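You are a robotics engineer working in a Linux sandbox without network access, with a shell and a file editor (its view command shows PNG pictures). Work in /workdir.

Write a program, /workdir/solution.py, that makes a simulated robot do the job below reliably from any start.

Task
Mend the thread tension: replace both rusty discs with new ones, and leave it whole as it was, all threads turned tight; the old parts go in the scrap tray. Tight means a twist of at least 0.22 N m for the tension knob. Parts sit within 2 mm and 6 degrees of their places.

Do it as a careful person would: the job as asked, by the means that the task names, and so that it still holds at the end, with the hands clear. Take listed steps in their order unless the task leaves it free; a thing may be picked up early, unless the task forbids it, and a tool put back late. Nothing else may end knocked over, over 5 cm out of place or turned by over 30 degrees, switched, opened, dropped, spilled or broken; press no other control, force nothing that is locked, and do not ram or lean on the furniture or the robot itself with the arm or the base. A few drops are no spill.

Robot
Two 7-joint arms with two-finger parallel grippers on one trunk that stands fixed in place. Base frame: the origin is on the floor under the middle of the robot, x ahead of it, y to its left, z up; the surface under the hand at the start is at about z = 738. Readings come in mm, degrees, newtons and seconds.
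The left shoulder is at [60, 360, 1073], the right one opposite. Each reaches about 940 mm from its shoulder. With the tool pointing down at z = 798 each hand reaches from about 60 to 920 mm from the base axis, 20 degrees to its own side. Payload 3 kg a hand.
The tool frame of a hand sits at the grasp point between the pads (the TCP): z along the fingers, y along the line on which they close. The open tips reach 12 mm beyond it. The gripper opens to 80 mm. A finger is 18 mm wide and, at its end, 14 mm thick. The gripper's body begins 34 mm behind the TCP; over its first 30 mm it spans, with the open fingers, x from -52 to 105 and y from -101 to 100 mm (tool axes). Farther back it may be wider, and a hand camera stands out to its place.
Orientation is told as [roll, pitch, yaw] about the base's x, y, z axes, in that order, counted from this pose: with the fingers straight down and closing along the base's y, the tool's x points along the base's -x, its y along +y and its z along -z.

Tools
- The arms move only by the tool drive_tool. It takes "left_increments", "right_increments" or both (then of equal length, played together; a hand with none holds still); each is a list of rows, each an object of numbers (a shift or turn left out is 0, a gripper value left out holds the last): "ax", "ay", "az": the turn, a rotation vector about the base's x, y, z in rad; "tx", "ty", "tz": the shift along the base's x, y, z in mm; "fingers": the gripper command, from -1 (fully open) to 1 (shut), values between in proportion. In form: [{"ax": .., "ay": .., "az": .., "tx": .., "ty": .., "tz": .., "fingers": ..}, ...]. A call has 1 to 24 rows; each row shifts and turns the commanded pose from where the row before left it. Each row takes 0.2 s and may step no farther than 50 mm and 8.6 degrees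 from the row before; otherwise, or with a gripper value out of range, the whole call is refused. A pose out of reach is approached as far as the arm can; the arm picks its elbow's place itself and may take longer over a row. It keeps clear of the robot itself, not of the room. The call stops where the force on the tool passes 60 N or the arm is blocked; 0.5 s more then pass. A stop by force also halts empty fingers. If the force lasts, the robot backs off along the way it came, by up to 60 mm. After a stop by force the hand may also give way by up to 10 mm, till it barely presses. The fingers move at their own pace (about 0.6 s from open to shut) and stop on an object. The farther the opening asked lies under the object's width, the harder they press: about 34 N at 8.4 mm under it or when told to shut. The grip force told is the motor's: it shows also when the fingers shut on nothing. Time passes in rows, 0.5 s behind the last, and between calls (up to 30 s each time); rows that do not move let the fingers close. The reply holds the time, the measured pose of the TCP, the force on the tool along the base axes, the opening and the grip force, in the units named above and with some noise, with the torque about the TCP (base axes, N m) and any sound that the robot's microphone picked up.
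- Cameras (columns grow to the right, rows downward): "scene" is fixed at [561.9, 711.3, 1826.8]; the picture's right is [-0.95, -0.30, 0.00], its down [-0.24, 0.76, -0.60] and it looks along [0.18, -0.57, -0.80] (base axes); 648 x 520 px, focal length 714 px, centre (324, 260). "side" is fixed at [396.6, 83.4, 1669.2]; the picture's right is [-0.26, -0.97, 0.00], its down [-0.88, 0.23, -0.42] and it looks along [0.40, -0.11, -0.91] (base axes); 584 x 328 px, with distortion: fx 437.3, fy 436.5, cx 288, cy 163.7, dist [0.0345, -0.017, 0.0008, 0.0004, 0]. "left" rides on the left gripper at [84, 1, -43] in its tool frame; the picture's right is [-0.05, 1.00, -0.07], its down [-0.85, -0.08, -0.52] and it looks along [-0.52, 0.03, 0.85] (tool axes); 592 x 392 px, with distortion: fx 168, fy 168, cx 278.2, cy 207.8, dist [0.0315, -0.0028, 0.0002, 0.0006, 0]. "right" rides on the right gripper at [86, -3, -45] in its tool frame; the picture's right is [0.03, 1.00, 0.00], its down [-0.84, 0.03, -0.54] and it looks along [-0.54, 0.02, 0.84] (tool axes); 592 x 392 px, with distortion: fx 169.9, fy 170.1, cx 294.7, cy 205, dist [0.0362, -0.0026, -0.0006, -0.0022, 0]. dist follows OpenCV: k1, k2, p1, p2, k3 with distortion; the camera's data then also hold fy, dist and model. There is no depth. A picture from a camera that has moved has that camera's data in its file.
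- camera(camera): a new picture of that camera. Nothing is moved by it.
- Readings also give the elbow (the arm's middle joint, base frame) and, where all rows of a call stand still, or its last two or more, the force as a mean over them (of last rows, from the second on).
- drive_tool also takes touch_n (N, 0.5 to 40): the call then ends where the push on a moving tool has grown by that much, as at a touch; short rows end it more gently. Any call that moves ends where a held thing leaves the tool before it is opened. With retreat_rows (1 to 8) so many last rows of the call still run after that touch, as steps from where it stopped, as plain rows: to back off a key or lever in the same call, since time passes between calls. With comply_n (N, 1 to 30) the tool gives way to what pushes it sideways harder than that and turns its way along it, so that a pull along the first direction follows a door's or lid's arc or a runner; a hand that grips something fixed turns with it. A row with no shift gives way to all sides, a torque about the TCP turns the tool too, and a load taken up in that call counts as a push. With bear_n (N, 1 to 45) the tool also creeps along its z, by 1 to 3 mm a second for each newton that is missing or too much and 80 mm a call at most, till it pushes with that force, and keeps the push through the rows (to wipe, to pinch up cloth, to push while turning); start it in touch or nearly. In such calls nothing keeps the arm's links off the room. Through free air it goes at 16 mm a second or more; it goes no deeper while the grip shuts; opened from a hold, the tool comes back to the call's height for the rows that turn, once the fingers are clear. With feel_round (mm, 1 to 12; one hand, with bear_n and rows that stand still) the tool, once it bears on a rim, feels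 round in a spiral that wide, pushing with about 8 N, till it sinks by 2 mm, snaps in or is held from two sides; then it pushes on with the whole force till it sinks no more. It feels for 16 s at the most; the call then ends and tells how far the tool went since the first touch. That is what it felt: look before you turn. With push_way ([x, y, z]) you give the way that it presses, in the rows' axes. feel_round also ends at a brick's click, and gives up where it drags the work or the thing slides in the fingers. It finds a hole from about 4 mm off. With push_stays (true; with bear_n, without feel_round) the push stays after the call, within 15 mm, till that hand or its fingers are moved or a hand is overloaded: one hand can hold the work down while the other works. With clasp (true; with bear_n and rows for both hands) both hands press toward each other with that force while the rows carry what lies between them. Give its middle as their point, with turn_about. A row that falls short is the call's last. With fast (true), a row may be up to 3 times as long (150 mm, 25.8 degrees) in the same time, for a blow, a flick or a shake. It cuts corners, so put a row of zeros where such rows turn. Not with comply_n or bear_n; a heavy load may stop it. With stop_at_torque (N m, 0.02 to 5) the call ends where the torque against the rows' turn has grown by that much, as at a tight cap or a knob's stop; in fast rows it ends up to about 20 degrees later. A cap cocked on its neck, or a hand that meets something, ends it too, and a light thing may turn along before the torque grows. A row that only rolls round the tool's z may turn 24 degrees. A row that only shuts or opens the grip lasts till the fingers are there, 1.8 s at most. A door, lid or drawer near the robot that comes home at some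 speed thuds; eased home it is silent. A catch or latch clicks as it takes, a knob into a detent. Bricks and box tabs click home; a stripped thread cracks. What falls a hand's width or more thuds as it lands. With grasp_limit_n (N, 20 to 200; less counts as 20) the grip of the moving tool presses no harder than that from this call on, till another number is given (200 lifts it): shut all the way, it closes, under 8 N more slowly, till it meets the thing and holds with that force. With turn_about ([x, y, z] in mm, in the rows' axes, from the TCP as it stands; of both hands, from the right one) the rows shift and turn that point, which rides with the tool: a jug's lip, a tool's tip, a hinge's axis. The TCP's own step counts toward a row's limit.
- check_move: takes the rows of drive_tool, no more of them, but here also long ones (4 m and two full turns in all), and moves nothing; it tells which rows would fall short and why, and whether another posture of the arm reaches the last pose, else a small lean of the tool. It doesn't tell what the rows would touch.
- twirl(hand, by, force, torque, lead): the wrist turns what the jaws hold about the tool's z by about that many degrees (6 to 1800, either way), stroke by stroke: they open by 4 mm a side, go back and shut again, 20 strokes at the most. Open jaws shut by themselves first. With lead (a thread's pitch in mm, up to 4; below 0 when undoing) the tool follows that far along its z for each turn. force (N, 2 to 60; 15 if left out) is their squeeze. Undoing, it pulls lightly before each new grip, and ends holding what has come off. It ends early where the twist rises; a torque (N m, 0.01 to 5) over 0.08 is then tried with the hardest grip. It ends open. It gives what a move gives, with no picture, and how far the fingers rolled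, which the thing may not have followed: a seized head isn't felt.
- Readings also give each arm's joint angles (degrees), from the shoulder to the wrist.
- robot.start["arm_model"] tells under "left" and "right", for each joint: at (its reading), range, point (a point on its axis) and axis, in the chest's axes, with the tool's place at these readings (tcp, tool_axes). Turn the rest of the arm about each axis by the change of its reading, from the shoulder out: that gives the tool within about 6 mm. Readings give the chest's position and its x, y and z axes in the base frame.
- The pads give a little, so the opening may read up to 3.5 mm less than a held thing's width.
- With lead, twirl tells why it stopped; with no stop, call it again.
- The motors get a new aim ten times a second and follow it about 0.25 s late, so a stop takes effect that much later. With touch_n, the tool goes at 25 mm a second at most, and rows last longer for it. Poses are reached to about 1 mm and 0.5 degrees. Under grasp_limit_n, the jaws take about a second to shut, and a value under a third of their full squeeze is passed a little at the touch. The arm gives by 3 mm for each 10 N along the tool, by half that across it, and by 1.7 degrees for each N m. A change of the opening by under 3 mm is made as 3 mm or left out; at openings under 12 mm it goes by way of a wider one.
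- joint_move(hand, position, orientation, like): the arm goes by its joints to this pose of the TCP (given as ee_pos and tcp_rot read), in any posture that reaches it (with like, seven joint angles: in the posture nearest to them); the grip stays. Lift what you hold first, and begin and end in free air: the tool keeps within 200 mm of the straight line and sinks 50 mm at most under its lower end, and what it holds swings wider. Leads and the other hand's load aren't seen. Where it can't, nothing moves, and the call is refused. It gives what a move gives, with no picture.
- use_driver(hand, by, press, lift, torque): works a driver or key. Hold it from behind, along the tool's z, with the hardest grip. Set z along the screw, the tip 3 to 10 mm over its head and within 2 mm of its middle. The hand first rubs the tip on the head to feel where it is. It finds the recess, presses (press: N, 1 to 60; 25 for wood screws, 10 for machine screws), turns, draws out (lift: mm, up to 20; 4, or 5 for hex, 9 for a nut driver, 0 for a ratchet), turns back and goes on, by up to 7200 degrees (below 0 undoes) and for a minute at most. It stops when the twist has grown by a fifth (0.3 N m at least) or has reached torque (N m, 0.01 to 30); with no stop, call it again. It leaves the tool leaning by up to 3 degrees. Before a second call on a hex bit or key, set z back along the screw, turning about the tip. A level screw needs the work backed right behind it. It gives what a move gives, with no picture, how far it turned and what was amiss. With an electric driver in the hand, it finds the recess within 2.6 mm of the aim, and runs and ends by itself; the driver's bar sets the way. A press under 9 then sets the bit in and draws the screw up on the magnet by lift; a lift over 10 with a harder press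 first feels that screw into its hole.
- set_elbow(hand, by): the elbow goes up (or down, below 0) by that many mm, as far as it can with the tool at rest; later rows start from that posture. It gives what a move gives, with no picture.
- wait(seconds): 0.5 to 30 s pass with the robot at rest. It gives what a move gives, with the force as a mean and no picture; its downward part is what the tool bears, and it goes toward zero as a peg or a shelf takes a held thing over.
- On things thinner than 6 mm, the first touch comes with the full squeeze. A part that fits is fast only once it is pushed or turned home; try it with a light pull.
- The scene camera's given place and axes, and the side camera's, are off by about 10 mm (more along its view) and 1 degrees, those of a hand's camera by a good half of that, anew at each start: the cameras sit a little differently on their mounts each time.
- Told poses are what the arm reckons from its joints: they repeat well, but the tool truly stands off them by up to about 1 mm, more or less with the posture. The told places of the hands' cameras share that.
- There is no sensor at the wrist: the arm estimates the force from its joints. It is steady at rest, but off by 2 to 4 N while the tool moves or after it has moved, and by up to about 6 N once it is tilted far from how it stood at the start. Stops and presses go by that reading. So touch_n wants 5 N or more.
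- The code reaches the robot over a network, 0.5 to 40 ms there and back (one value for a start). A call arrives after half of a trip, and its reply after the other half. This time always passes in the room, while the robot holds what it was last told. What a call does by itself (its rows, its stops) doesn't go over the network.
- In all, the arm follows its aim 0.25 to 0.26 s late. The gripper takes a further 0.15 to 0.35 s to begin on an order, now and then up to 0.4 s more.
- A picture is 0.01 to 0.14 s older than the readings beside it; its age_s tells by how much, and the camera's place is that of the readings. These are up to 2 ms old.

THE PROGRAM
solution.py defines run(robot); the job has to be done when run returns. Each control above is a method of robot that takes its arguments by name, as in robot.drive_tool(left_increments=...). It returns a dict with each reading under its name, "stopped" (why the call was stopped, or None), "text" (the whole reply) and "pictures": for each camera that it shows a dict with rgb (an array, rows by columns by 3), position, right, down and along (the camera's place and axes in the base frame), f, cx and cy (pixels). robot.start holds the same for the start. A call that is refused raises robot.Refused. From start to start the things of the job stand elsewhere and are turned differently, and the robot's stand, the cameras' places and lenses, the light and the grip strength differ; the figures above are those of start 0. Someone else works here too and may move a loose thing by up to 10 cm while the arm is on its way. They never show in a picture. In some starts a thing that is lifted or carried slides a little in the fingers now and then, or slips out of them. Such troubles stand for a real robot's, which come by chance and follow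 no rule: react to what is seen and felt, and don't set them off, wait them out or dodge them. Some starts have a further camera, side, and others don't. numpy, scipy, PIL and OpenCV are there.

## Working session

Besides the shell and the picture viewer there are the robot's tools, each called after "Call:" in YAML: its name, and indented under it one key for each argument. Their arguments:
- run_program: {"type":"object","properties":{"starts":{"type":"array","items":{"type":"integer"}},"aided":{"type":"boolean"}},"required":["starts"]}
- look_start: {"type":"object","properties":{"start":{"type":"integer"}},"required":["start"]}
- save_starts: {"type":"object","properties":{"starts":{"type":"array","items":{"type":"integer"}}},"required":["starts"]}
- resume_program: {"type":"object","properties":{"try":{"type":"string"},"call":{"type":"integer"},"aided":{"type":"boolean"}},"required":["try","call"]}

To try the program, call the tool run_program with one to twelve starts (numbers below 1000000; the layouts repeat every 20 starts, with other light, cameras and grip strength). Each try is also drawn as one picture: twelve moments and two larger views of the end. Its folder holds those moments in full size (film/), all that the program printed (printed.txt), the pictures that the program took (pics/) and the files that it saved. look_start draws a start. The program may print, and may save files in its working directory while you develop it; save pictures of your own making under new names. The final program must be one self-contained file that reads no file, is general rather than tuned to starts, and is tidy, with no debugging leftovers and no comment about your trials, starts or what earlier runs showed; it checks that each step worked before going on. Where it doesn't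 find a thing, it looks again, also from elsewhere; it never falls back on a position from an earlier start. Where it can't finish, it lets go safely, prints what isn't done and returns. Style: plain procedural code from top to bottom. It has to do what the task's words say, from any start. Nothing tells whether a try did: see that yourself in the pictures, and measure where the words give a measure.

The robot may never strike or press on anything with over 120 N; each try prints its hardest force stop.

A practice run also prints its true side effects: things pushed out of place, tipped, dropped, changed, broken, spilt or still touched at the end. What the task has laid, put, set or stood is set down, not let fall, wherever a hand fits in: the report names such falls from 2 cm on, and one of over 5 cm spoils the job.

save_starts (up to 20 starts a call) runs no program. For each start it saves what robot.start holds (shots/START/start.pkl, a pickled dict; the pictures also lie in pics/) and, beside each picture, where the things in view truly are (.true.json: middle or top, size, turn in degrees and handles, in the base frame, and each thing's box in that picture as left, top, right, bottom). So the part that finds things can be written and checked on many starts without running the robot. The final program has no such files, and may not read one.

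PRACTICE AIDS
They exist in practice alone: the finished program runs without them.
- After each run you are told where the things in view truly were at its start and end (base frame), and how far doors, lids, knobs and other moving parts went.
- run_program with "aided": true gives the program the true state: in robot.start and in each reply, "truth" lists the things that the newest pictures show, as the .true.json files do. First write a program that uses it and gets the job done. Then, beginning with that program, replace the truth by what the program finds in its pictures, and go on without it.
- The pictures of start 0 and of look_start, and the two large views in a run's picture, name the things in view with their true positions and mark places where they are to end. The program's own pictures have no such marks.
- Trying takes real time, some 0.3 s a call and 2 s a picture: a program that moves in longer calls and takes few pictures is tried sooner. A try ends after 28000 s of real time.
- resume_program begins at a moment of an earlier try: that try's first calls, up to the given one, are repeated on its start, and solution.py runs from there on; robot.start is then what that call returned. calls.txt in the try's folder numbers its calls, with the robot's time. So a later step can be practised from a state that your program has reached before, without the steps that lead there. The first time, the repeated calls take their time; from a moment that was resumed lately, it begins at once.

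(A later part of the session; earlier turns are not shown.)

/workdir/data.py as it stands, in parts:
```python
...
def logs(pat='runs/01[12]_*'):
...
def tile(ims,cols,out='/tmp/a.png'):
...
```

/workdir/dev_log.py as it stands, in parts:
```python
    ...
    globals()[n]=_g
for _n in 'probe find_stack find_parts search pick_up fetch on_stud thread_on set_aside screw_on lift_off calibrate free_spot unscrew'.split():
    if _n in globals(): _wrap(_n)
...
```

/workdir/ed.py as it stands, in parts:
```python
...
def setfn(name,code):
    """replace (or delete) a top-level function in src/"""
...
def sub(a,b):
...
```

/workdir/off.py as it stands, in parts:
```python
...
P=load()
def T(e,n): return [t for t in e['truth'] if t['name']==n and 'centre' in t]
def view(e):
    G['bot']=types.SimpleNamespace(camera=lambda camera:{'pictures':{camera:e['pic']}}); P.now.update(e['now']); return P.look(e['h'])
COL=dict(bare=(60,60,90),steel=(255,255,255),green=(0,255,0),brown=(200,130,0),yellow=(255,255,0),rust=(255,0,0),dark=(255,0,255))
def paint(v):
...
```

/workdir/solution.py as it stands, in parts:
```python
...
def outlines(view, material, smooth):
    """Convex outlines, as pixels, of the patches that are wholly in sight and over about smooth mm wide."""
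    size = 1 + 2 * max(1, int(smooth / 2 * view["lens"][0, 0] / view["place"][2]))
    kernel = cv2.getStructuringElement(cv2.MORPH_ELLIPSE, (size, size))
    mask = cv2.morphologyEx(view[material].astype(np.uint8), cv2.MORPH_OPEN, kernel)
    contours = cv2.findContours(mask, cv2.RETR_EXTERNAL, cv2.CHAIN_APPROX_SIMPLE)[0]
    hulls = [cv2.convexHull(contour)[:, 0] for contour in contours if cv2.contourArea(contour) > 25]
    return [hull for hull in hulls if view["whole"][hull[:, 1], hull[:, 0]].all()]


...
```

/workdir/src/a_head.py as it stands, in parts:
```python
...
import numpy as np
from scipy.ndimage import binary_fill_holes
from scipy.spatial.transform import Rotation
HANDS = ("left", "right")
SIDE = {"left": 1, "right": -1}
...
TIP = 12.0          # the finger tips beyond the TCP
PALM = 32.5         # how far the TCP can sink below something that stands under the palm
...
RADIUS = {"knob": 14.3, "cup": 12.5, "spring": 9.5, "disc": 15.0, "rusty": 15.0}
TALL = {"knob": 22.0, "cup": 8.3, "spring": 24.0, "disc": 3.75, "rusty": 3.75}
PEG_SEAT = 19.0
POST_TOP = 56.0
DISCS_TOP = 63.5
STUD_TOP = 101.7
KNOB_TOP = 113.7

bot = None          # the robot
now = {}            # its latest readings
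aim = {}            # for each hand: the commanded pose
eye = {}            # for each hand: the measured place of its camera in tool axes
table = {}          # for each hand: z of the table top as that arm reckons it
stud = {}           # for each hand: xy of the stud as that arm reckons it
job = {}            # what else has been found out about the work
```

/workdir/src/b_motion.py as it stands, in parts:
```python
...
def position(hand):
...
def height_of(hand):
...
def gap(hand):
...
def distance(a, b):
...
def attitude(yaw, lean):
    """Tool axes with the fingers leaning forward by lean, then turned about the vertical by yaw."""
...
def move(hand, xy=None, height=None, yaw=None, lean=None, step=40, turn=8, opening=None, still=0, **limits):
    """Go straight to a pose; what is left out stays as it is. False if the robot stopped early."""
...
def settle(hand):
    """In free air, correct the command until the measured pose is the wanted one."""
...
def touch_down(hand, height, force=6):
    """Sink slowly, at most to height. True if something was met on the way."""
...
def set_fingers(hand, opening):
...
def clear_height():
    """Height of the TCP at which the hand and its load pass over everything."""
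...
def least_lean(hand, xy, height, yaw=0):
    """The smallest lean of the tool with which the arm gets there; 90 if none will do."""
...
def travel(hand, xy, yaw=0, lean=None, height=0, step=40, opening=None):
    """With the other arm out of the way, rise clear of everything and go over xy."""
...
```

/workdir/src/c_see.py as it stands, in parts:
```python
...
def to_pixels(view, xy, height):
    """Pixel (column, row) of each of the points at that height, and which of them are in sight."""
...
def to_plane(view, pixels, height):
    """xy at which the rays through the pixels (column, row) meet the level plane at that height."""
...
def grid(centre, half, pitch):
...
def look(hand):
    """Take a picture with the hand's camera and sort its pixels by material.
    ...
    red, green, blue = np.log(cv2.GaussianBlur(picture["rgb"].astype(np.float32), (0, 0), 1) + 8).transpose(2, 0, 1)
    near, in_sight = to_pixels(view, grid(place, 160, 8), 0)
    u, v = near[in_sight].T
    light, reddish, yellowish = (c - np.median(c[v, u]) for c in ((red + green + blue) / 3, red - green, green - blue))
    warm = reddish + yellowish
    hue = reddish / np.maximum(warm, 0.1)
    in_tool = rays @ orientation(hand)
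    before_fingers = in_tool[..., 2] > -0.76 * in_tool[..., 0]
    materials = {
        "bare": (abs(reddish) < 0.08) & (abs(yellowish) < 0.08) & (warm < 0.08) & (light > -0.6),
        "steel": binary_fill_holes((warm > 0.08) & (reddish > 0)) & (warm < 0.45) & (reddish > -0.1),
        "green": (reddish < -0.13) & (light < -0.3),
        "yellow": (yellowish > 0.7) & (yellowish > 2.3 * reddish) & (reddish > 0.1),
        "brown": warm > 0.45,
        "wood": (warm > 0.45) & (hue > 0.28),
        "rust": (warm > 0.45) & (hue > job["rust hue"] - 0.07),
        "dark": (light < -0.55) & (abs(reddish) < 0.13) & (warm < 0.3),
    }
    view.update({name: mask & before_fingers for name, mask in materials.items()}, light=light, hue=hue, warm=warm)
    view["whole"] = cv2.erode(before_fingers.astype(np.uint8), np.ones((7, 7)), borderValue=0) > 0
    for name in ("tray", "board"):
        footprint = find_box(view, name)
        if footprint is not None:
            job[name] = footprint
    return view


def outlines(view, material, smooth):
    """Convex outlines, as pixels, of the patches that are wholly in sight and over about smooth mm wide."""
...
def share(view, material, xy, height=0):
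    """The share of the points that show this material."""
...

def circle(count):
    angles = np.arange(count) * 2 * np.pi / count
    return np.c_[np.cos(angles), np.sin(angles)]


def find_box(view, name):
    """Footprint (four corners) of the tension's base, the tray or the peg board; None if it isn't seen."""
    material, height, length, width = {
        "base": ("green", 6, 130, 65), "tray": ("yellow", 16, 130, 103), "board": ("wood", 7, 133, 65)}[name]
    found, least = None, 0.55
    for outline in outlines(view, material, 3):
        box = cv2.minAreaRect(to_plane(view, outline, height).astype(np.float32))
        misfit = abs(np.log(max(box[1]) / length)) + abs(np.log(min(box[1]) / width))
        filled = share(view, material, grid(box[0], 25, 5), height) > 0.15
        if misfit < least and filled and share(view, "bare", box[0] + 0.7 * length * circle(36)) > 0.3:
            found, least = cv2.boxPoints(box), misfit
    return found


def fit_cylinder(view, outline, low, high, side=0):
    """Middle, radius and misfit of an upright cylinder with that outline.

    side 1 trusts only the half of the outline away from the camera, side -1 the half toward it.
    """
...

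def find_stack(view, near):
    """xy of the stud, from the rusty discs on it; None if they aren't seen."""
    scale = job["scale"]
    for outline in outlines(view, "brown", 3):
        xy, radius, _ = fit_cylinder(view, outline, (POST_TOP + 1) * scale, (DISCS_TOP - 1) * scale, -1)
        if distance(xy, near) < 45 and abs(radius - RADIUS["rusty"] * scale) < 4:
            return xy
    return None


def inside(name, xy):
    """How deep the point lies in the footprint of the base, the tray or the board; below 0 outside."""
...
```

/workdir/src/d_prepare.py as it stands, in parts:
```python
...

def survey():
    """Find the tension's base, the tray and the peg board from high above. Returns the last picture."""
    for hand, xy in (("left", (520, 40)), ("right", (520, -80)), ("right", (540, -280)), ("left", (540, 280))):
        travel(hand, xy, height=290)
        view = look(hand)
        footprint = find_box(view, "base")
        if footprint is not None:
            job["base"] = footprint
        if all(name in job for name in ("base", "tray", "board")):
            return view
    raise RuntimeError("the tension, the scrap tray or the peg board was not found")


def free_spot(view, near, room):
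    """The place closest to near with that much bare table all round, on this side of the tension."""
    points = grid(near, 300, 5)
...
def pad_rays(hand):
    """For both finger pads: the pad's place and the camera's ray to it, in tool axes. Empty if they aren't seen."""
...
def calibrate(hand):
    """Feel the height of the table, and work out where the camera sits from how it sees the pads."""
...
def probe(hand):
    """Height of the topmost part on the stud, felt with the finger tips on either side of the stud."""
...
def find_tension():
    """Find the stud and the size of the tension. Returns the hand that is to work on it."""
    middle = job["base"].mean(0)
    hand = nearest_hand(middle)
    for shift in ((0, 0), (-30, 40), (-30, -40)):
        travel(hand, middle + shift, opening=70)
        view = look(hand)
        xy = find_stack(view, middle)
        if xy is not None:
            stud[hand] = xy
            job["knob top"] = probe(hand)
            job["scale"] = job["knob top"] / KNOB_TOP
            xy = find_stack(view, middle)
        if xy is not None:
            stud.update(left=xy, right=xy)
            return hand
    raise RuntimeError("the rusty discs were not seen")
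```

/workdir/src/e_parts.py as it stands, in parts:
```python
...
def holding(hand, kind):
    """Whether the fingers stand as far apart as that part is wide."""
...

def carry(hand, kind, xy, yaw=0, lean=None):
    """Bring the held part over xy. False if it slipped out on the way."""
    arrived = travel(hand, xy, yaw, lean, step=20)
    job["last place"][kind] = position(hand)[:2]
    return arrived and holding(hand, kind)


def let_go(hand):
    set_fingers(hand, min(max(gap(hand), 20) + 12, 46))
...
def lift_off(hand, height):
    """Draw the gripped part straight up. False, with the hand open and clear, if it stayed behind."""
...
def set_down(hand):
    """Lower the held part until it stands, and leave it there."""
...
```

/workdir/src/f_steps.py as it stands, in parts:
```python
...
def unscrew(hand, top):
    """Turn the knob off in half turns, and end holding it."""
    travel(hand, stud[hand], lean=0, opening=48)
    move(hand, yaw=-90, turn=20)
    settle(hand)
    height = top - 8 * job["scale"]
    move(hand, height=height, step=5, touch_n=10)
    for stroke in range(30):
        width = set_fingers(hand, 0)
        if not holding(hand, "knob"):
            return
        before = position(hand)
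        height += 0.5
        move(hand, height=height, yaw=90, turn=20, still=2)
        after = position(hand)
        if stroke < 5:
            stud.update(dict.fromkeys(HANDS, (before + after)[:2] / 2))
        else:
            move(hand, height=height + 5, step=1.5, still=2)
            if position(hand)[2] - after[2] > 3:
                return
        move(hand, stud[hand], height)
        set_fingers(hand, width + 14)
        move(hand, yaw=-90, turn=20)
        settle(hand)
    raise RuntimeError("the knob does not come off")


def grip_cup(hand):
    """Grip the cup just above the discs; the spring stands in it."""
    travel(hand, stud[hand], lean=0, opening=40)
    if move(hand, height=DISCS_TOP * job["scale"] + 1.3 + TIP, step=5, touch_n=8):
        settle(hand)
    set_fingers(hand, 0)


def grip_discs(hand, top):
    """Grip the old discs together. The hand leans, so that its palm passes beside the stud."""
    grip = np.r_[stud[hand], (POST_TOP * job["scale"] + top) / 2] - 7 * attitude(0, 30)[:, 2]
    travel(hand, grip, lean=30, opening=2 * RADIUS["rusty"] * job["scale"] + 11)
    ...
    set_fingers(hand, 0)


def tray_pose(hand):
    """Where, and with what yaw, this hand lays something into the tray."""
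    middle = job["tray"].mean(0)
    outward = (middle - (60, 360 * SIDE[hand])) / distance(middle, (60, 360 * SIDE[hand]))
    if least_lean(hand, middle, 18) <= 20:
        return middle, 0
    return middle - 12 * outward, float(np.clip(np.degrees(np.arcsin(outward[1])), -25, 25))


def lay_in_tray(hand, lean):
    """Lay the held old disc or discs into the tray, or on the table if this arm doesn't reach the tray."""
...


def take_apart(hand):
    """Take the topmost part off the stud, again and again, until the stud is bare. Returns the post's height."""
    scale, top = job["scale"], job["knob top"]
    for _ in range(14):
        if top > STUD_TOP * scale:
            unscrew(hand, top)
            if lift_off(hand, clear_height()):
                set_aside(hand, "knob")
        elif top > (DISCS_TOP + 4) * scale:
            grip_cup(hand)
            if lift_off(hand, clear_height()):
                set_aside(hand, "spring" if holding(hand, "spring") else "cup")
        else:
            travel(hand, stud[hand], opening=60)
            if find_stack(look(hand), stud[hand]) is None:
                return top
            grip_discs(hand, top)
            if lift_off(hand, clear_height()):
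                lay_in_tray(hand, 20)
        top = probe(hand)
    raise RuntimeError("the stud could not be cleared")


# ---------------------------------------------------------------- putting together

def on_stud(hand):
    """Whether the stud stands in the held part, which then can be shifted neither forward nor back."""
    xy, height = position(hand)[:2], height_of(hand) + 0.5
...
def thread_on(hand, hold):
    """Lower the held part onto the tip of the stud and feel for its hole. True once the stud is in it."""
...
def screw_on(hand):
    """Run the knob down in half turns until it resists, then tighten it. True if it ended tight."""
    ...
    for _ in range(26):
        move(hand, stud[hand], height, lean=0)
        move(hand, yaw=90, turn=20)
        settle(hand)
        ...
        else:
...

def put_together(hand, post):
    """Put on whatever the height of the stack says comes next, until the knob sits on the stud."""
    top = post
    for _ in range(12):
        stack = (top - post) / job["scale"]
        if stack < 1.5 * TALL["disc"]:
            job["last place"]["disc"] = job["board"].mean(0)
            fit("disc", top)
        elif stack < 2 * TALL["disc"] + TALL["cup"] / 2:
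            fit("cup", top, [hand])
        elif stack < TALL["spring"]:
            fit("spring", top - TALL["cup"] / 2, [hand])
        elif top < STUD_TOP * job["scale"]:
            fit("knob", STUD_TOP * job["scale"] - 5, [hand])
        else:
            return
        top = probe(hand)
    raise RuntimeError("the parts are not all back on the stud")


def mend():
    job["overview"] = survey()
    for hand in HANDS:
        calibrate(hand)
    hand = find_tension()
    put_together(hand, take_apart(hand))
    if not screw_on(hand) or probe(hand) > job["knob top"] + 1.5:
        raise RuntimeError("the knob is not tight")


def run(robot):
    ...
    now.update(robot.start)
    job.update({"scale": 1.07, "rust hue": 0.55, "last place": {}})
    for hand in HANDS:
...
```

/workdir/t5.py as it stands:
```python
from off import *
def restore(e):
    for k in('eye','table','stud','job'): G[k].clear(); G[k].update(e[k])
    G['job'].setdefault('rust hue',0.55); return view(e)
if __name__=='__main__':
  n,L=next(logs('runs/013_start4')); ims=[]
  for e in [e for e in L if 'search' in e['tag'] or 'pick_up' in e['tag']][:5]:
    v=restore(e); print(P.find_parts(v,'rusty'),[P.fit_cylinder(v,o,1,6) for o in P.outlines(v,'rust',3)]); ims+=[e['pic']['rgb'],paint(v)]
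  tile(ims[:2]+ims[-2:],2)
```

View /tmp/a.png

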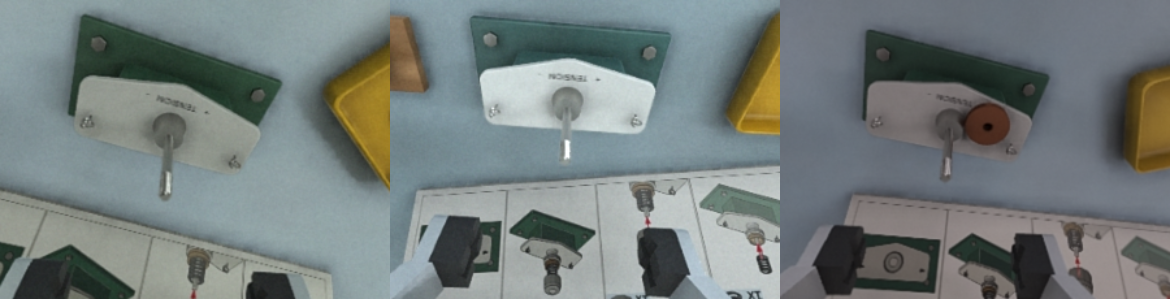

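```bash
cd /workdir && cp -r src src_015 && cat > e1.py <<'E'
from ed import *
sub('''PEG_SEAT = 19.0
''','''BOARD_TOP = 9.0
PEG_SEAT = 19.0
PLATE_TOP = 44.5
''')
sub('''
bot = None ''','''
# How the parts look: their material, their rims (radius, height), and the half of their outline that is sharp.
LOOKS = {
    "knob": ("steel", ((13.8, 0), (13.8, 17), (11, 22)), "far"),
    "disc": ("steel", ((14.6, 2.5), (14.6, 3)), None),
    "cup": ("brown", ((11.5, 1), (11.5, 8)), "near"),
    "spring": ("dark", ((9, 1), (9, 23)), None),
    "rusty": ("rust", ((14.8, 1), (14.8, 5)), "end"),
}

bot = None ''')
sub('''        "bare": (abs(reddish) < 0.08) & (abs(yellowish) < 0.08) & (warm < 0.08) & (light > -0.6),
        "steel": binary_fill_holes((warm > 0.08) & (reddish > 0)) & (warm < 0.45) & (reddish > -0.1),
        "green": (reddish < -0.13) & (light < -0.3),
        "yellow": (yellowish > 0.7) & (yellowish > 2.3 * reddish) & (reddish > 0.1),
        "brown": warm > 0.45,
        "wood": (warm > 0.45) & (hue > 0.28),
        "rust": (warm > 0.45) & (hue > job["rust hue"] - 0.07),
        "dark": (light < -0.55) & (abs(reddish) < 0.13) & (warm < 0.3),
    }
    view.update({name: mask & before_fingers for name, mask in materials.items()}, light=light, hue=hue, warm=warm)
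    view["whole"] = cv2.erode(before_fingers.astype(np.uint8), np.ones((7, 7)), borderValue=0) > 0
''','''        "light": light, "warm": warm, "hue": hue,
        "whole": cv2.erode(before_fingers.astype(np.uint8), np.ones((7, 7)), borderValue=0) > 0,
        "bare": (abs(reddish) < 0.08) & (abs(yellowish) < 0.08) & (warm < 0.08) & (light > -0.6) & before_fingers,
        "steel": binary_fill_holes((warm > 0.08) & (reddish > 0)) & (warm < 0.45) & (reddish > -0.1),
        "green": (reddish < -0.13) & (light < -0.3),
        "brown": warm > 0.45,
        "rust": (warm > 0.45) & (hue > 0.4),
        "dark": (light < -0.55) & (abs(reddish) < 0.13) & (warm < 0.3),
    })
''')
sub('''    materials = {
''','''    view.update({
''')
sub('''def circle(count):''','''def patch_colour(view, outline):
    """Warmth and hue of the brown patch within the outline."""
    patch = (cv2.fillConvexPoly(np.zeros(view["hue"].shape, np.uint8), outline, 1) > 0) & view["brown"]
    return np.median(view["warm"][patch]), np.median(view["hue"][patch])


def circle(count):''')
setfn('find_box','''
def find_box(view, name):
    """Footprint (four corners) of the tension's base, the tray or the peg board; None if it isn't seen."""
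    material, height, length, width = {
        "base": ("green", 6, 130, 65), "tray": ("brown", 16, 130, 103), "board": ("brown", 7, 133, 65)}[name]
    found, least = None, 0.55
    for outline in outlines(view, material, 3):
        if material == "brown":
            warm, hue = patch_colour(view, outline)
            if (hue < 0.14 + 0.2 * warm) != (name == "tray"):
                continue
        box = cv2.minAreaRect(to_plane(view, outline, height).astype(np.float32))
        misfit = abs(np.log(max(box[1]) / length)) + abs(np.log(min(box[1]) / width))
        filled = share(view, material, grid(box[0], 25, 5), height) > 0.15
        if misfit < least and filled and share(view, "bare", box[0] + 0.7 * length * circle(36)) > 0.3:
            found, least = cv2.boxPoints(box), misfit
    return found
''')
setfn('fit_cylinder','''
def body(rims, seat=0, heading=None):
    """Points round the rims of a part that stands on the seat, or lies on it with its axis along heading."""
    points = np.vstack([np.c_[radius * circle(36), np.full(36, height)] for radius, height in rims]) * job["scale"]
    if heading is not None:
        points[:, 2] -= points[[0, -1], 2].mean()
        points = Rotation.from_euler("yz", [90, heading], degrees=True).apply(points)
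        points[:, 2] -= points[:, 2].min()
    return points + (0, 0, seat)


def fit_body(view, outline, points, half=None):
    """xy at which the body shows that outline, and how badly it fits there. Only one half may be trusted."""
    camera, level = view["place"], points[:, 2].mean()
    seen = to_plane(view, outline, level)
    xy = seen.mean(0)
    normals = circle(36)
    if half:
        way = {"far": xy - camera[:2], "near": camera[:2] - xy, "end": np.linalg.svd(seen - xy)[2][0]}[half]
        normals = normals[normals @ way / np.linalg.norm(way) > -0.25]
    terms = np.c_[normals, np.ones(len(normals))]
    weights = np.ones(len(normals))
    for _ in range(8):
        shown = camera[:2] + (points[:, :2] + xy - camera[:2]) * (level - camera[2]) / (points[:, 2:] - camera[2])
        excess = (seen @ normals.T).max(0) - (shown @ normals.T).max(0)
        change = np.linalg.lstsq(terms * weights[:, None], excess * weights, rcond=None)[0]
        errors = terms @ change - excess
        weights = 1 / np.hypot(1, errors / 0.4)
        xy = xy + change[:2]
    return xy, float(np.mean(abs(errors)) + abs(change[2]) / 2)


def hole_depth(view, xy, height):
    """How much darker than its surroundings the darkest spot near that point is."""
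    (u, v), (ring_u, ring_v) = (to_pixels(view, p, height)[0].T for p in (grid(xy, 2, 1), xy + 8 * circle(24)))
    return np.percentile(view["light"][ring_v, ring_u], 25) - view["light"][v, u].min()
''')
setfn('find_stack','''
def find_stack(view, near, within):
    """xy of the stud, from the rusty discs on it; None if they aren't seen."""
    for outline in outlines(view, "brown", 3):
        xy, misfit = fit_body(view, outline, body([(15, POST_TOP + 1), (15, DISCS_TOP - 1)]), "near")
        if distance(xy, near) < within and misfit < 2.5:
            job.setdefault("middle hue", patch_colour(view, outline)[1])  # between brass and rust
            return xy
    return None
''')
sub('"rust hue": 0.55, ','')
E
python e1.py; sed -i "s/yellow=(255,255,0),//" off.py
cat > t10.py <<'E'
from t5 import *
import collections
np.set_printoptions(precision=2)
R=collections.defaultdict(list)
NAME=dict(knob='tension knob',disc='tension disc',cup='spring cup',spring='tension spring',rusty='rusty disc')
for n,L in logs('runs/01[56]_*'):
    for i,e in enumerate(L):
        v=restore(e); h=e['h']; s=P.job['scale']
        if e['tag'].startswith('pad_rays'):
            if not P.pad_rays(h): print('pad fail',n,h)
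            continue
        if e['tag'].startswith('survey'):
            for nm,tn in(('tray','scrap tray'),('board','peg board')):
                b=P.find_box(v,nm); t=T(e,tn)
                if b is None or not t or P.distance(b.mean(0),t[0]['centre'])>25: print(n,i,nm,None if b is None else b.mean(0),t and t[0]['centre'])
            continue
        if h not in P.eye: continue
        far='far' if P.height_of(h)>140 else 'near'
        for k,(m,rims,half) in P.LOOKS.items():
            for t in T(e,NAME[k]):
                z=t['foot_top_z'][0]-P.table[h]
                if z>40: continue
                c=np.array(t['centre'],float); px,ok=P.to_pixels(v,c[None,:2],c[2]-P.table[h])
                O=[o for o in P.outlines(v,m,12 if m=='steel' else 3) if cv2.pointPolygonTest(o,(float(px[0,0]),float(px[0,1])),True)>-2]
                if not O: continue
                o=O[0]; seat=(19*s if z>13 else 9*s if z>6 else 0) if k=='disc' else 0
                xy,mf=P.fit_body(v,o,P.body(rims,seat),half)
                if P.distance(xy,c)>20: continue
                up=P.fit_body(v,o,P.body(rims,seat))[1]
                if k in('knob','spring'): alt=min(P.fit_body(v,o,P.body(rims,0,a))[1] for a in range(0,360,10))
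                elif k=='disc': alt=P.fit_body(v,o,P.body(rims,28*s-seat))[1]
                else: alt=P.fit_body(v,o,P.body(P.LOOKS['cup' if k=='rusty' else 'rusty'][1]),'near')[1]
                R[k,t['tilt'] if k in('knob','spring') else round(seat/s),far].append([*(xy-c[:2]),mf,alt-up,P.hole_depth(v,xy,seat+P.TALL[k]*s)])
for k in sorted(R):
    a=np.array(R[k]); print(*k,len(a),'e',a[:,:2].mean(0),a[:,:2].std(0),*[f'{nm} {np.percentile(a[:,j],[0,50,100])}' for j,nm in((2,'mf'),(3,'alt-up'),(4,'hole'))])
E
python t10.py
```

```text
015_start20 0 tray None [761.0, 198.0, 750.0]
015_start20 0 board [ 791.36 -210.72] []
015_start20 1 tray [750.72 182.24] []
015_start21 0 board None []
015_start21 1 board None []
015_start21 2 tray [698.66 187.88] []
015_start24 0 board [ 791.6 -290.2] []
015_start30 0 board None []
015_start30 1 board None [825.0, -147.0, 763.0]
015_start30 2 tray None [654.0, 241.0, 762.0]
015_start35 0 board [ 736.42 -275.22] []
015_start37 0 tray None [753.0, 173.0, 750.0]
016_start34 0 tray None [482.0, 229.0, 751.0]
016_start34 1 tray None [482.0, 229.0, 751.0]
016_start34 2 tray None [482.0, 229.0, 751.0]
016_start34 3 tray None [482.0, 229.0, 751.0]
016_start34 3 board None [573.0, -270.0, 753.0]
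cup 0 far 32 e [-0.41 -0.61] [2.26 2.02] mf [0.19 0.52 4.23] alt-up [-1.56  0.29  1.8 ] hole [-0.21  0.08  0.63]
cup 0 near 44 e [-0.4   0.17] [1.54 1.08] mf [0.14 0.35 0.7 ] alt-up [-1.43 -0.16  1.54] hole [-0.48  0.08  0.54]
disc 0 far 7 e [-1.19 -0.05] [3.64 4.61] mf [0.32 0.93 1.32] alt-up [0.28 0.63 0.77] hole [0.   0.14 0.39]
disc 0 near 19 e [-1.02  0.99] [1.25 0.95] mf [0.14 0.36 0.54] alt-up [0.87 1.17 2.4 ] hole [0.53 0.68 0.87]
disc 9 far 1 e [ 3.26 -2.83] [0. 0.] mf [2.59 2.59 2.59] alt-up [-0.39 -0.39 -0.39] hole [0.32 0.32 0.32]
disc 9 near 2 e [ 0.26 -0.34] [1.19 0.63] mf [1.3  2.06 2.82] alt-up [-0.67 -0.03  0.6 ] hole [0.8  0.89 0.98]
disc 19 far 170 e [-0.17  0.81] [2.2  2.51] mf [0.16 1.02 2.89] alt-up [-0.4   0.51  0.68] hole [-0.02  0.59  1.5 ]
disc 19 near 53 e [-1.28  0.78] [1.54 2.14] mf [0.15 0.51 1.24] alt-up [0.32 0.8  1.83] hole [0.36 0.84 1.42]
knob 0 far 61 e [-1.41 -2.62] [1.4  4.62] mf [0.2  0.59 1.15] alt-up [-0.95  0.3   1.66] hole [-0.57  0.02  0.26]
knob 0 near 39 e [-1.88 -0.2 ] [1.33 1.76] mf [0.25 0.51 1.05] alt-up [-1.44  0.41  0.72] hole [-0.18 -0.07  0.05]
knob 90 far 5 e [ 1.04 -3.73] [1.7  4.38] mf [0.57 0.89 1.15] alt-up [-0.59 -0.21  0.29] hole [-0.12 -0.08 -0.02]
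knob 90 near 6 e [1.96 0.96] [1.44 1.43] mf [0.36 1.09 1.52] alt-up [-0.4  -0.3   0.27] hole [-0.08 -0.04  0.01]
knob 180 far 4 e [ 3.08 -1.14] [1.57 1.34] mf [0.25 0.87 1.27] alt-up [-1.09  0.07  0.46] hole [0.35 0.79 1.49]
knob 180 near 5 e [ 2.82 -0.93] [0.73 1.12] mf [0.43 0.62 0.84] alt-up [-1.41 -0.12  0.12] hole [0.95 1.39 1.52]
rusty 0 far 58 e [ 0.73 -0.11] [2.91 4.58] mf [0.15 1.65 5.5 ] alt-up [-3.99  0.03  2.86] hole [-0.08  0.3   1.26]
rusty 0 near 20 e [1.46 1.21] [3.17 4.57] mf [0.42 0.96 7.82] alt-up [-4.23  0.4   2.84] hole [0.07 0.66 1.14]
spring 0 far 47 e [ 1.73 -0.54] [2.78 3.23] mf [0.49 2.27 7.01] alt-up [-3.06  0.3   2.5 ] hole [-0.2   0.25  0.91]
spring 0 near 32 e [2.8  0.29] [1.85 3.1 ] mf [0.6  2.21 6.22] alt-up [-3.01 -0.36  2.02] hole [-0.16  0.21  0.8 ]
spring 90 far 8 e [-0.81 -1.31] [3.68 3.14] mf [2.03 3.77 7.39] alt-up [-3.65 -1.96 -0.42] hole [0.01 0.16 0.41]
spring 90 near 12 e [-0.74  0.19] [2.22 3.01] mf [1.15 2.6  6.64] alt-up [-2.75 -1.8  -0.45] hole [-0.16  0.16  0.5 ]
```

```bash
cd /workdir && cat > e2.py <<'E'
from ed import *
sub('''(11, 22)), "far"),''','''(11, 22)), None),''')
sub('''way = {"far": xy - camera[:2], "near": camera[:2] - xy, "end": np.linalg.svd(seen - xy)[2][0]}[half]''',
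    '''way = camera[:2] - xy if half == "near" else np.linalg.svd(seen - xy)[2][0]''')
sub('''STUD_TOP = 101.7''','''SPRING_TOP = 91.5
STUD_TOP = 101.7''')
sub('''        "dark": (light < -0.55) & (abs(reddish) < 0.13) & (warm < 0.3),''',
    '''        "dark": binary_fill_holes(binary_closing((light < -0.75) & (reddish > -0.08) & (warm < 0.45), iterations=2)),''')
sub('import binary_fill_holes','import binary_closing, binary_fill_holes')
setfn('find_parts','''
def judge(view, outline, kind):
    """Where and how a part of that kind would lie to show that outline, and how badly it fits."""
    scale = job["scale"]
    material, rims, half = LOOKS[kind]
    seats = [0]
    if inside("base", to_plane(view, outline, PLATE_TOP * scale).mean(0)) > 10:
        seats = [PLATE_TOP * scale]
    elif inside("board", to_plane(view, outline, PEG_SEAT * scale).mean(0)) > 5:
        seats = [(PEG_SEAT if kind == "disc" else BOARD_TOP) * scale]
    seat = seats[0]
    xy, misfit = fit_body(view, outline, body(rims, seat), half)
    hole = hole_depth(view, xy, seat + TALL[kind] * scale) > 0.3
    part = {"xy": xy, "seat": seat, "misfit": misfit, "heading": None, "upright": kind != "knob" or not hole}
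    if kind == "spring" or (kind == "knob" and not hole):
        for heading in range(-180, 180, 10):
            xy, misfit = fit_body(view, outline, body(rims, seat, heading))
            if misfit + 0.1 < part["misfit"]:
                part.update(xy=xy, misfit=misfit + 0.1, heading=heading, upright=False)
    elif kind == "disc" and not hole:
        part["misfit"] += 0.7
    elif material != "steel":
        redder = patch_colour(view, outline)[1] - job["middle hue"]
        part["misfit"] += 20 * max(0, redder if kind == "cup" else -redder)
    return part


def find_parts(view, kind):
    """All loose parts of that kind in the picture, except rusty discs that are in the tray."""
    material = LOOKS[kind][0]
    rival = {"knob": "disc", "disc": "knob", "cup": "rusty", "rusty": "cup", "spring": "knob"}[kind]
    parts = []
    for outline in outlines(view, material, {"steel": 12, "dark": 8}.get(material, 3)):
        spread = to_plane(view, outline, 10)
        if distance(spread.mean(0), view["place"]) > 1.3 * view["place"][2] or np.ptp(spread, axis=0).max() > 80:
            continue
        part = judge(view, outline, kind)
        if inside("tray", part["xy"]) > 8:
            loose = material in ("steel", "dark")
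        elif part["seat"] > 0:
            loose = distance(part["xy"], stud["left"]) > 18
        else:
            loose = part["xy"][0] < stud["left"][0] + 70 and share(view, "bare", part["xy"] + 35 * circle(36)) > 0.25
        if loose and part["misfit"] < min(2.5, judge(view, outline, rival)["misfit"] + 0.3):
            parts.append(part)
    return parts
''')
setfn('survey','''
def survey():
    """Find the tension's base, the tray and the peg board from high above. Returns a picture of the middle."""
    views = []
    for hand, xy in (("left", (500, 40)), ("right", (540, -80)), ("right", (440, -260)), ("left", (440, 260)),
                     ("left", (620, 220)), ("right", (620, -220)), ("right", (380, 0))):
        travel(hand, xy, height=290)
        views.append(look(hand))
        footprint = find_box(views[-1], "base")
        if footprint is not None:
            job.setdefault("base", footprint)
        if all(name in job for name in ("base", "tray", "board")):
            return views[0]
    raise RuntimeError("the tension, the scrap tray or the peg board was not found")
''')
sub('''        xy = find_stack(view, middle)
        if xy is not None:
            stud[hand]''','''        xy = find_stack(view, middle, 45)
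        if xy is not None:
            stud[hand]''')
sub('''xy = find_stack(view, middle)
''','''xy = find_stack(view, middle, 45)
''')
setfn('carry','''
def carry(hand, kind, xy, yaw=0, lean=None):
    """Bring the held part over xy. False if it slipped out on the way."""
    width = gap(hand)
    arrived = travel(hand, xy, yaw, lean, step=20)
    job["last place"][kind] = position(hand)[:2]
    return arrived and abs(gap(hand) - width) < 3
''')
setfn('set_aside','''
def set_aside(hand, kind, yaw=0, lean=None):
    """Put whatever is in the fingers on bare table before the tension."""
    for _ in range(3):
        if set_fingers(hand, 0) < 12:
            return
        if kind == "cup" and holding(hand, "spring"):
            kind = "spring"
        spot = free_spot(job["overview"], stud[hand] + (-190, {"knob": 80, "spring": -80}.get(kind, 0)), 60)
        if carry(hand, kind, spot) and carry(hand, kind, free_spot(look(hand), spot, 55), yaw, lean):
            set_down(hand)
            return


def tip_over(hand, kind):
    """Set the held part down tilted so far that it tips onto its next side."""
    set_aside(hand, kind, 70 * SIDE[hand], -50)
''')
setfn('search','''
def search(kind, doubtful=()):
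    """Look for a loose part, first where it was last, then all over the table. None if it isn't seen.

    What is seen at the doubtful places counts only if there is nothing else.
    """
    last = job["last place"].get(kind, stud["left"] - (60, 0))
    x, y = stud["left"]
    seen = []
    for xy, height in ((last - (30, 0), 0), ((x - 120, y), 240), ((x - 30, y + 170), 180), ((400, 200), 240),
                       ((x - 30, y - 170), 180), ((400, -200), 240)):
        hand = min(HANDS, key=lambda h: (least_lean(h, xy, TIP), distance(position(h), xy)))
        travel(hand, xy, height=height, opening=60)
        parts = sorted(find_parts(look(hand), kind), key=lambda part: part["misfit"] + distance(part["xy"], last) / 200)
        for part in parts:
            if all(distance(part["xy"], place) > 20 for place in doubtful):
                return part
        seen += parts
    return min(seen, key=lambda part: part["misfit"], default=None)


def look_closely(hand, kind, part, lean):
    """A near picture of the part, and the part as seen in it, or None. What can topple is seen from straight above."""
    xy = part["xy"] + (eye[hand][0] if kind in ("knob", "spring") else 0, 0)
    travel(hand, xy, lean=max(lean, least_lean(hand, xy, 100)), opening=2 * RADIUS[kind] * job["scale"] + 14)
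    lowest = 105 if distance(xy, stud[hand]) < 140 else 70
    move(hand, height=max(part["seat"] + 70, lowest) + 2 * aim[hand]["lean"], still=1)
    view = look(hand)
    parts = [seen for seen in find_parts(view, kind) if distance(seen["xy"], part["xy"]) < 30]
    return view, min(parts, key=lambda seen: distance(seen["xy"], part["xy"]), default=None)


def grip_yaw(hand, view, kind, part, lean):
    """The yaw that leaves most room for the fingers and keeps the hand off the stud."""
    costs = {}
    for yaw in range(-90, 91, 10):
        to_hand = attitude(yaw, 0)[:2, :2]
        behind, beside = (stud[hand] - part["xy"]) @ to_hand
        costs[yaw] = abs(yaw) / 400 + max(0, min(behind + 55, 125 - behind, 108 - abs(beside))) / 20
        costs[yaw] += max(0, least_lean(hand, part["xy"], part["seat"] + TIP, yaw) - lean)
        if part["seat"] == 0:
            fingers = np.array([(x, side * (RADIUS[kind] + y)) for x in (-8, 0, 8) for y in (7, 14, 21) for side in (-1, 1)])
            costs[yaw] -= share(view, "bare", part["xy"] + fingers @ to_hand.T)
        if part["heading"] is not None:
            costs[yaw] += {0: 0, 90: 0.4}.get((yaw - part["heading"]) % 180, 100)
    return min(costs, key=costs.get)
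''')
setfn('pick_up','''
def pick_up(hand, kind, part, yaw, lean):
    """Grip the part by its rim. Returns how far its foot is ahead of and above the TCP; None if it was missed."""
    foot = np.r_[part["xy"], part["seat"]]
    grip = foot + (0, 0, 2) - 8 * attitude(yaw, lean)[:, 2]
    move(hand, grip, yaw=yaw, lean=lean)
    careful = {"step": 5, "touch_n": 8} if distance(foot, stud[hand]) < 130 else {}
    if not move(hand, height=foot[2] + 52, **careful):
        return None
    settle(hand)
    if part["seat"] == PEG_SEAT * job["scale"]:
        if not move(hand, height=grip[2], step=5, touch_n=8):
            return None
    else:
        if not move(hand, height=foot[2] + TIP + 10, step=5, touch_n=8) or not touch_down(hand, foot[2]):
            return None
        move(hand, height=height_of(hand) + (5 if kind == "knob" else 0.7))
    set_fingers(hand, 0)
    if part["heading"] is None and not holding(hand, kind):
        let_go(hand)
        return None
    hold = np.array([(position(hand) - foot) @ attitude(yaw, 0)[:, 0], 0, foot[2] - height_of(hand)])
    return hold if lift_off(hand, height_of(hand) + 20) else None
''')
setfn('fetch','''
def fetch(kind, leans):
    """Find the part, stand it upright if need be, and pick it up.

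    leans tells for each hand what lean it needs at the goal. A part that no fit hand reaches is first brought
    nearer by the other. Returns the hand and its hold as pick_up tells it; None if the part wasn't got.
    """
    doubtful = []
    for _ in range(12):
        part = search(kind, doubtful)
        if part is None:
            return None
        limit = 24 if part["seat"] else 13
        reach = {h: least_lean(h, part["xy"], part["seat"] + TIP) for h in HANDS}
        hand = min(HANDS, key=lambda h: (reach[h] > limit, max(reach[h], leans[h]), h != job["hand"]))
        if reach[hand] > limit:
            return None
        lean = max(reach[hand], leans[hand] if leans[hand] <= limit else 0)
        view, seen = look_closely(hand, kind, part, lean)
        if seen is None:
            doubtful.append(part["xy"])
            continue
        job["last place"][kind] = seen["xy"]
        if not seen["upright"]:
            lean = 17
        elif distance(seen["xy"], stud[hand]) < 70:
            lean = limit
        hold = pick_up(hand, kind, seen, grip_yaw(hand, view, kind, seen, lean), lean)
        if hold is None:
            doubtful.append(seen["xy"])
        elif not seen["upright"]:
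            tip_over(hand, kind)
        elif leans[hand] > limit:
            set_aside(hand, kind)
        else:
            return hand, hold
    return None
''')
sub('''        move(hand, stud[hand], height)
        set_fingers(hand, width + 14)''','''        move(hand, stud[hand], height, lean=0)
        set_fingers(hand, width + 14)''')
setfn('grip_cup','''
def take_off_knob(hand, top):
    unscrew(hand, top)
    if lift_off(hand, clear_height()):
        set_aside(hand, "knob")


def take_off_cup(hand):
    """Grip the cup just above the discs, and set it aside with the spring standing in it."""
    travel(hand, stud[hand], lean=0, opening=40)
    if move(hand, height=DISCS_TOP * job["scale"] + 1.3 + TIP, step=5, touch_n=8):
        settle(hand)
    set_fingers(hand, 0)
    if lift_off(hand, clear_height()):
        set_aside(hand, "cup")
''')
setfn('grip_discs','')
setfn('tray_pose','''
def tray_pose(hand):
    """Where, and with what yaw and lean, this hand lays something into the tray."""
    xy, yaw = job["tray"].mean(0), 0
    if least_lean(hand, xy, 18) > 13:
        outward = (xy - (60, 360 * SIDE[hand])) / distance(xy, (60, 360 * SIDE[hand]))
        xy, yaw = xy - 12 * outward, np.clip(np.degrees(np.arcsin(outward[1])), -25, 25)
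    return xy, yaw, least_lean(hand, xy, 18, yaw)
''')
setfn('lay_in_tray','''
def lay_in_tray(hand):
    """Lay the held old disc or discs into the tray, or on the table if this arm doesn't reach the tray."""
    for _ in range(3):
        xy, yaw, lean = tray_pose(hand)
        if lean > 20 or not carry(hand, "rusty", xy, yaw, np.clip(aim[hand]["lean"], lean, 20)):
            break
        look(hand)
        if inside("tray", xy) > 28:
            set_down(hand)
            return
    set_aside(hand, "rusty")


def take_off_discs(hand, top):
    """Grip the old discs together and scrap them. The hand leans, so that its palm passes beside the stud."""
    grip = np.r_[stud[hand], (POST_TOP * job["scale"] + top) / 2] - 7 * attitude(0, 30)[:, 2]
    travel(hand, grip, lean=30, opening=2 * RADIUS["rusty"] * job["scale"] + 11)
    move(hand, height=grip[2], step=5, touch_n=8)
    if height_of(hand) > grip[2] + 5:
        return
    set_fingers(hand, 0)
    if not holding(hand, "rusty"):
        let_go(hand)
    elif lift_off(hand, clear_height()):
        lay_in_tray(hand)
''')
setfn('take_apart','''
def take_apart(hand):
    """Take the topmost part off the stud, again and again, until the stud is bare. Returns the post's height."""
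    scale, top = job["scale"], job["knob top"]
    for _ in range(14):
        if top > STUD_TOP * scale:
            take_off_knob(hand, top)
        elif top > (DISCS_TOP + 4) * scale:
            take_off_cup(hand)
        else:
            travel(hand, stud[hand], opening=60)
            if top < (POST_TOP + 2.5) * scale and find_stack(look(hand), stud[hand], 8) is None:
                return top
            take_off_discs(hand, top)
        top = probe(hand)
    raise RuntimeError("the stud could not be cleared")


def scrap_strays():
    """Bring rusty discs that lie outside the tray into it. True if none is left."""
    for _ in range(5):
        job["last place"]["rusty"] = stud[job["hand"]]
        held = fetch("rusty", {hand: tray_pose(hand)[2] - 7 for hand in HANDS})
        if held is None:
            break
        lay_in_tray(held[0])
''')
setfn('fit','''
def fit(kind, seat):
    """Fetch the part and slide it down the stud. If the stud doesn't find its hole, it goes back on the table."""
    leans = {h: least_lean(h, stud[h], seat + TIP) if kind == "disc" or h == job["hand"] else 90 for h in HANDS}
    held = fetch(kind, leans)
    if held is None:
        raise RuntimeError("the %s was not found or could not be picked up" % kind)
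    hand, hold = held
    if carry(hand, kind, stud[hand], lean=aim[hand]["lean"]) and thread_on(hand, hold):
        move(hand, height=max(seat - hold[2] - 3, STUD_TOP * job["scale"] - PALM + 0.5), step=3, touch_n=8)
        let_go(hand)
    elif lift_off(hand, clear_height()):
        set_aside(hand, kind)
''')
setfn('put_together','''
def put_together(hand, post):
    """Feel the height of the stack and do what comes next, again and again, until the knob is down and tight."""
    top, tight = post, False
    for _ in range(16):
        level = POST_TOP + (top - post) / job["scale"]
        if level < DISCS_TOP - 2:
            job["last place"]["disc"] = job["board"].mean(0)
            fit("disc", top)
        elif level < DISCS_TOP + 4:
            fit("cup", top)
        elif level < DISCS_TOP + TALL["cup"] + 4:
            fit("spring", top - TALL["cup"] / 2)
        elif abs(level - SPRING_TOP) < 2.2:
            fit("knob", STUD_TOP * job["scale"] - 5)
        elif level < KNOB_TOP - 6:
            take_off_cup(hand)
        elif not tight:
            tight = screw_on(hand)
        elif top > job["knob top"] + 2:
            tight = False
            take_off_knob(hand, top)
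        else:
            return
        top = probe(hand)
    raise RuntimeError("the parts are not all back on the stud and tight")
''')
setfn('mend','''
def mend():
    job["overview"] = survey()
    for hand in HANDS:
        calibrate(hand)
    hand = job["hand"] = find_tension()
    post = take_apart(hand)
    scrap_strays()
    put_together(hand, post)
''')
E
python e2.py; sed -i "s/for _n in 'probe /for _n in 'grip_yaw tighten probe /" dev_log.py
sed -i "s/setdefault('rust hue',0.55)/setdefault('middle hue',0.46)/" t5.py
cat > t11.py <<'E'
# detection statistics of find_parts against the truth
from t5 import *
import collections,time
C=collections.Counter(); ims=[]
NAME=dict(knob='tension knob',disc='tension disc',cup='spring cup',spring='tension spring',rusty='rusty disc')
def cut(e,v,c,txt):
    px,ok=P.to_pixels(v,np.array([c[:2]]),c[2]); u,w=px[0]; r=int(45*170/v['place'][2])
    f=lambda im:cv2.resize(np.pad(im,((r,r),(r,r),(0,0)))[w:w+2*r,u:u+2*r],(100,100))
    ims.append(lab(np.hstack([f(e['pic']['rgb']),f(paint(v))]),txt))
for n,L in logs(sys.argv[1]):
    for i,e in enumerate(L):
        if 'left' not in e['stud'] or 'right' not in e['stud'] or not e['truth'] or e['tag'].startswith(('set_aside','lay_in')): continue
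        v=restore(e); h=e['h']; s=P.job['scale']; far='far' if P.height_of(h)>140 else 'near'
        for k in NAME:
            F=P.find_parts(v,k); TT=T(e,NAME[k])
            for p in F:
                if not any(P.distance(p['xy'],t['centre'])<15 for t in TT): C[k,'FP']+=1; cut(e,v,[*p['xy'],p['seat']+3],f"FP {k} {n[9:]}/{i} {p['misfit']:.1f}")
            for t in TT:
                c=np.array(t['centre'],float)-[0,0,P.table[h]]; px,ok=P.to_pixels(v,c[:2]+25*P.circle(8),c[2])
                if not(ok.all() and v['whole'][px[:,1],px[:,0]].all()) or P.distance(c,P.stud[h])<15 or P.inside('tray',c)>5 or P.distance(c,v['place'])>1.1*v['place'][2]: continue
                if k=='spring' and any(P.distance(c,u['centre'])<5 for u in T(e,'spring cup')): continue
                hit=[p for p in F if P.distance(p['xy'],c)<15]; C[k,'hit' if hit else 'miss']+=1
                if not hit: cut(e,v,c,f"miss {k} {n[9:]}/{i}")
print(sorted(C.items())); print(len(ims))
if ims: tile(ims[::max(1,-(-len(ims)//48))],6)
E
time python t11.py 'runs/01[56]_*'
```

```text
[(('cup', 'hit'), 67), (('cup', 'miss'), 13), (('disc', 'FP'), 18), (('disc', 'hit'), 144), (('disc', 'miss'), 1), (('knob', 'FP'), 12), (('knob', 'hit'), 75), (('knob', 'miss'), 8), (('rusty', 'FP'), 2), (('rusty', 'hit'), 29), (('rusty', 'miss'), 4), (('spring', 'hit'), 12), (('spring', 'miss'), 5)]
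63
real	0m20.282s
user	0m20.308s
sys	0m0.404s
```

View /tmp/a.png

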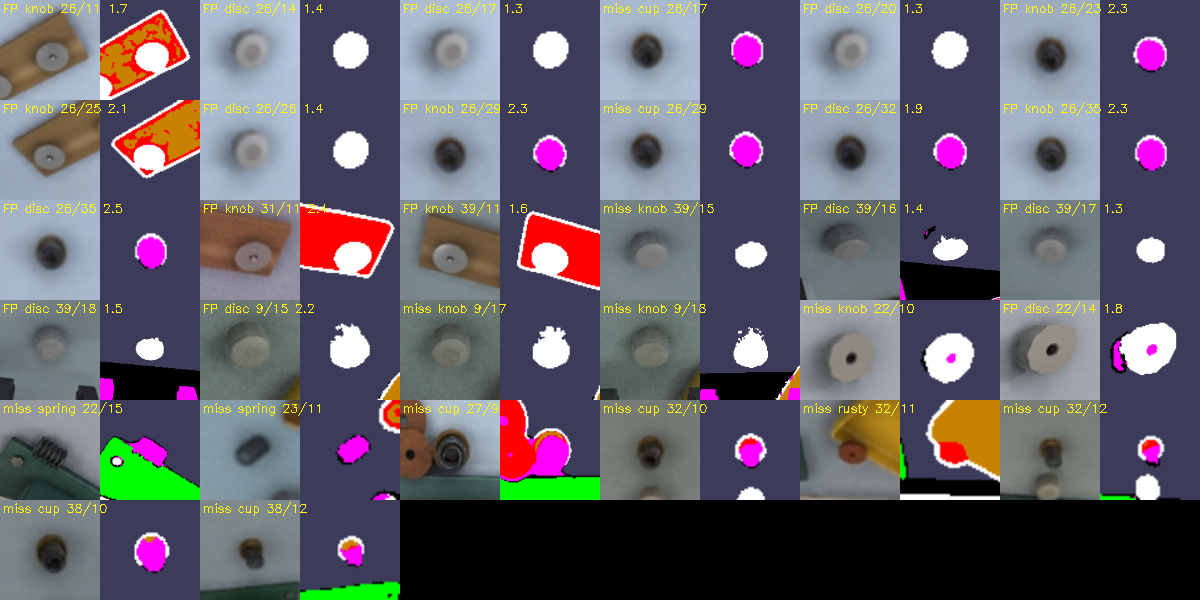

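```bash
cd /workdir && cat > e3.py <<'E'
from ed import *
sub('size = 1 + 2 * max(1, int(smooth / 2 * view["lens"][0, 0] / view["place"][2]))','size = 1 + 2 * int(smooth / 2 * view["lens"][0, 0] / view["place"][2])')
sub('''    hulls = [cv2.convexHull(contour)[:, 0] for contour in contours if cv2.contourArea(contour) > 25]
    return [hull for hull in hulls if view["whole"][hull[:, 1], hull[:, 0]].all()]''','''    hulls = [cv2.convexHull(contour)[:, 0] for contour in contours]
    return [hull for hull in hulls if cv2.contourArea(hull) > 40 and view["whole"][hull[:, 1], hull[:, 0]].all()]''')
sub('''    for outline in outlines(view, material, 3):
        if material''','''    for outline in outlines(view, material, 4.5):
        if material''')
setfn('judge','''
def judge(view, outline, kind):
    """Where and how a part of that kind would lie to show that outline, and how badly it fits."""
    scale = job["scale"]
    _, _, rims, half = LOOKS[kind]
    seat = 0
    for name, height in (("base", PLATE_TOP), ("board", PEG_SEAT if kind == "disc" else BOARD_TOP)):
        if inside(name, to_plane(view, outline, height * scale).mean(0)) > 8:
            seat = height * scale
    xy, misfit = fit_body(view, outline, body(rims, seat), half)
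    hole = hole_depth(view, xy, seat + TALL[kind] * scale)
    part = {"xy": xy, "seat": seat, "misfit": misfit, "upright": True, "heading": None}
    if kind in ("cup", "rusty"):
        redder = patch_colour(view, outline)[1] - job["middle hue"]
        part["misfit"] += 20 * max(0, redder if kind == "cup" else -redder)
    elif kind == "disc":
        part["misfit"] += 5 * max(0, 0.35 - hole)
    elif kind == "knob" and hole > 0.35:
        part["upright"] = False
    else:
        for heading in range(-180, 180, 10):
            xy, misfit = fit_body(view, outline, body(rims, seat, heading))
            if misfit + 0.1 < part["misfit"]:
                part.update(xy=xy, misfit=misfit + 0.1, upright=False, heading=heading)
    return part
''')
setfn('find_parts','''
def find_parts(view, kind):
    """All loose parts of that kind in the picture, except rusty discs that are in the tray."""
    rival = {"knob": "disc", "disc": "knob", "cup": "rusty", "rusty": "cup", "spring": "knob"}[kind]
    parts = []
    for outline in outlines(view, *LOOKS[kind][:2]):
        spread = to_plane(view, outline, 10)
        if distance(spread.mean(0), view["place"]) > 1.5 * view["place"][2] or np.ptp(spread, axis=0).max() > 80:
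            continue
        part = judge(view, outline, kind)
        if inside("tray", part["xy"]) > 8:
            loose = kind not in ("rusty", "cup")
        elif part["seat"] > 0:
            loose = kind in ("rusty", "disc") and distance(part["xy"], stud["left"]) > 18
        else:
            loose = part["xy"][0] < stud["left"][0] + 70 and share(view, "bare", part["xy"] + 35 * circle(36)) > 0.25
        if loose and part["misfit"] < min(3, judge(view, outline, rival)["misfit"] + 0.5):
            parts.append(part)
    return parts
''')
sub('''# How the parts look: their material, their rims (radius, height), and the half of their outline that is sharp.''',
'''# How the parts look: material, least width of the patch, rims (radius, height), trusted half of the outline.''')
sub('"knob": ("steel", (','"knob": ("steel", 12, (')
sub('"disc": ("steel", (','"disc": ("steel", 12, (')
sub('"cup": ("brown", (','"cup": ("brown", 1.5, (')
sub('"spring": ("dark", (','"spring": ("dark", 8, (')
sub('"rusty": ("rust", (','"rusty": ("rust", 6, (')
E
python e3.py; python t11.py 'runs/01[56]_*'; cat src/*.py dev_log.py > solution.py
```

```text
[(('cup', 'hit'), 68), (('cup', 'miss'), 12), (('disc', 'FP'), 13), (('disc', 'hit'), 144), (('disc', 'miss'), 1), (('knob', 'FP'), 8), (('knob', 'hit'), 78), (('knob', 'miss'), 5), (('rusty', 'FP'), 4), (('rusty', 'hit'), 29), (('rusty', 'miss'), 4), (('spring', 'FP'), 2), (('spring', 'hit'), 17)]
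49
```

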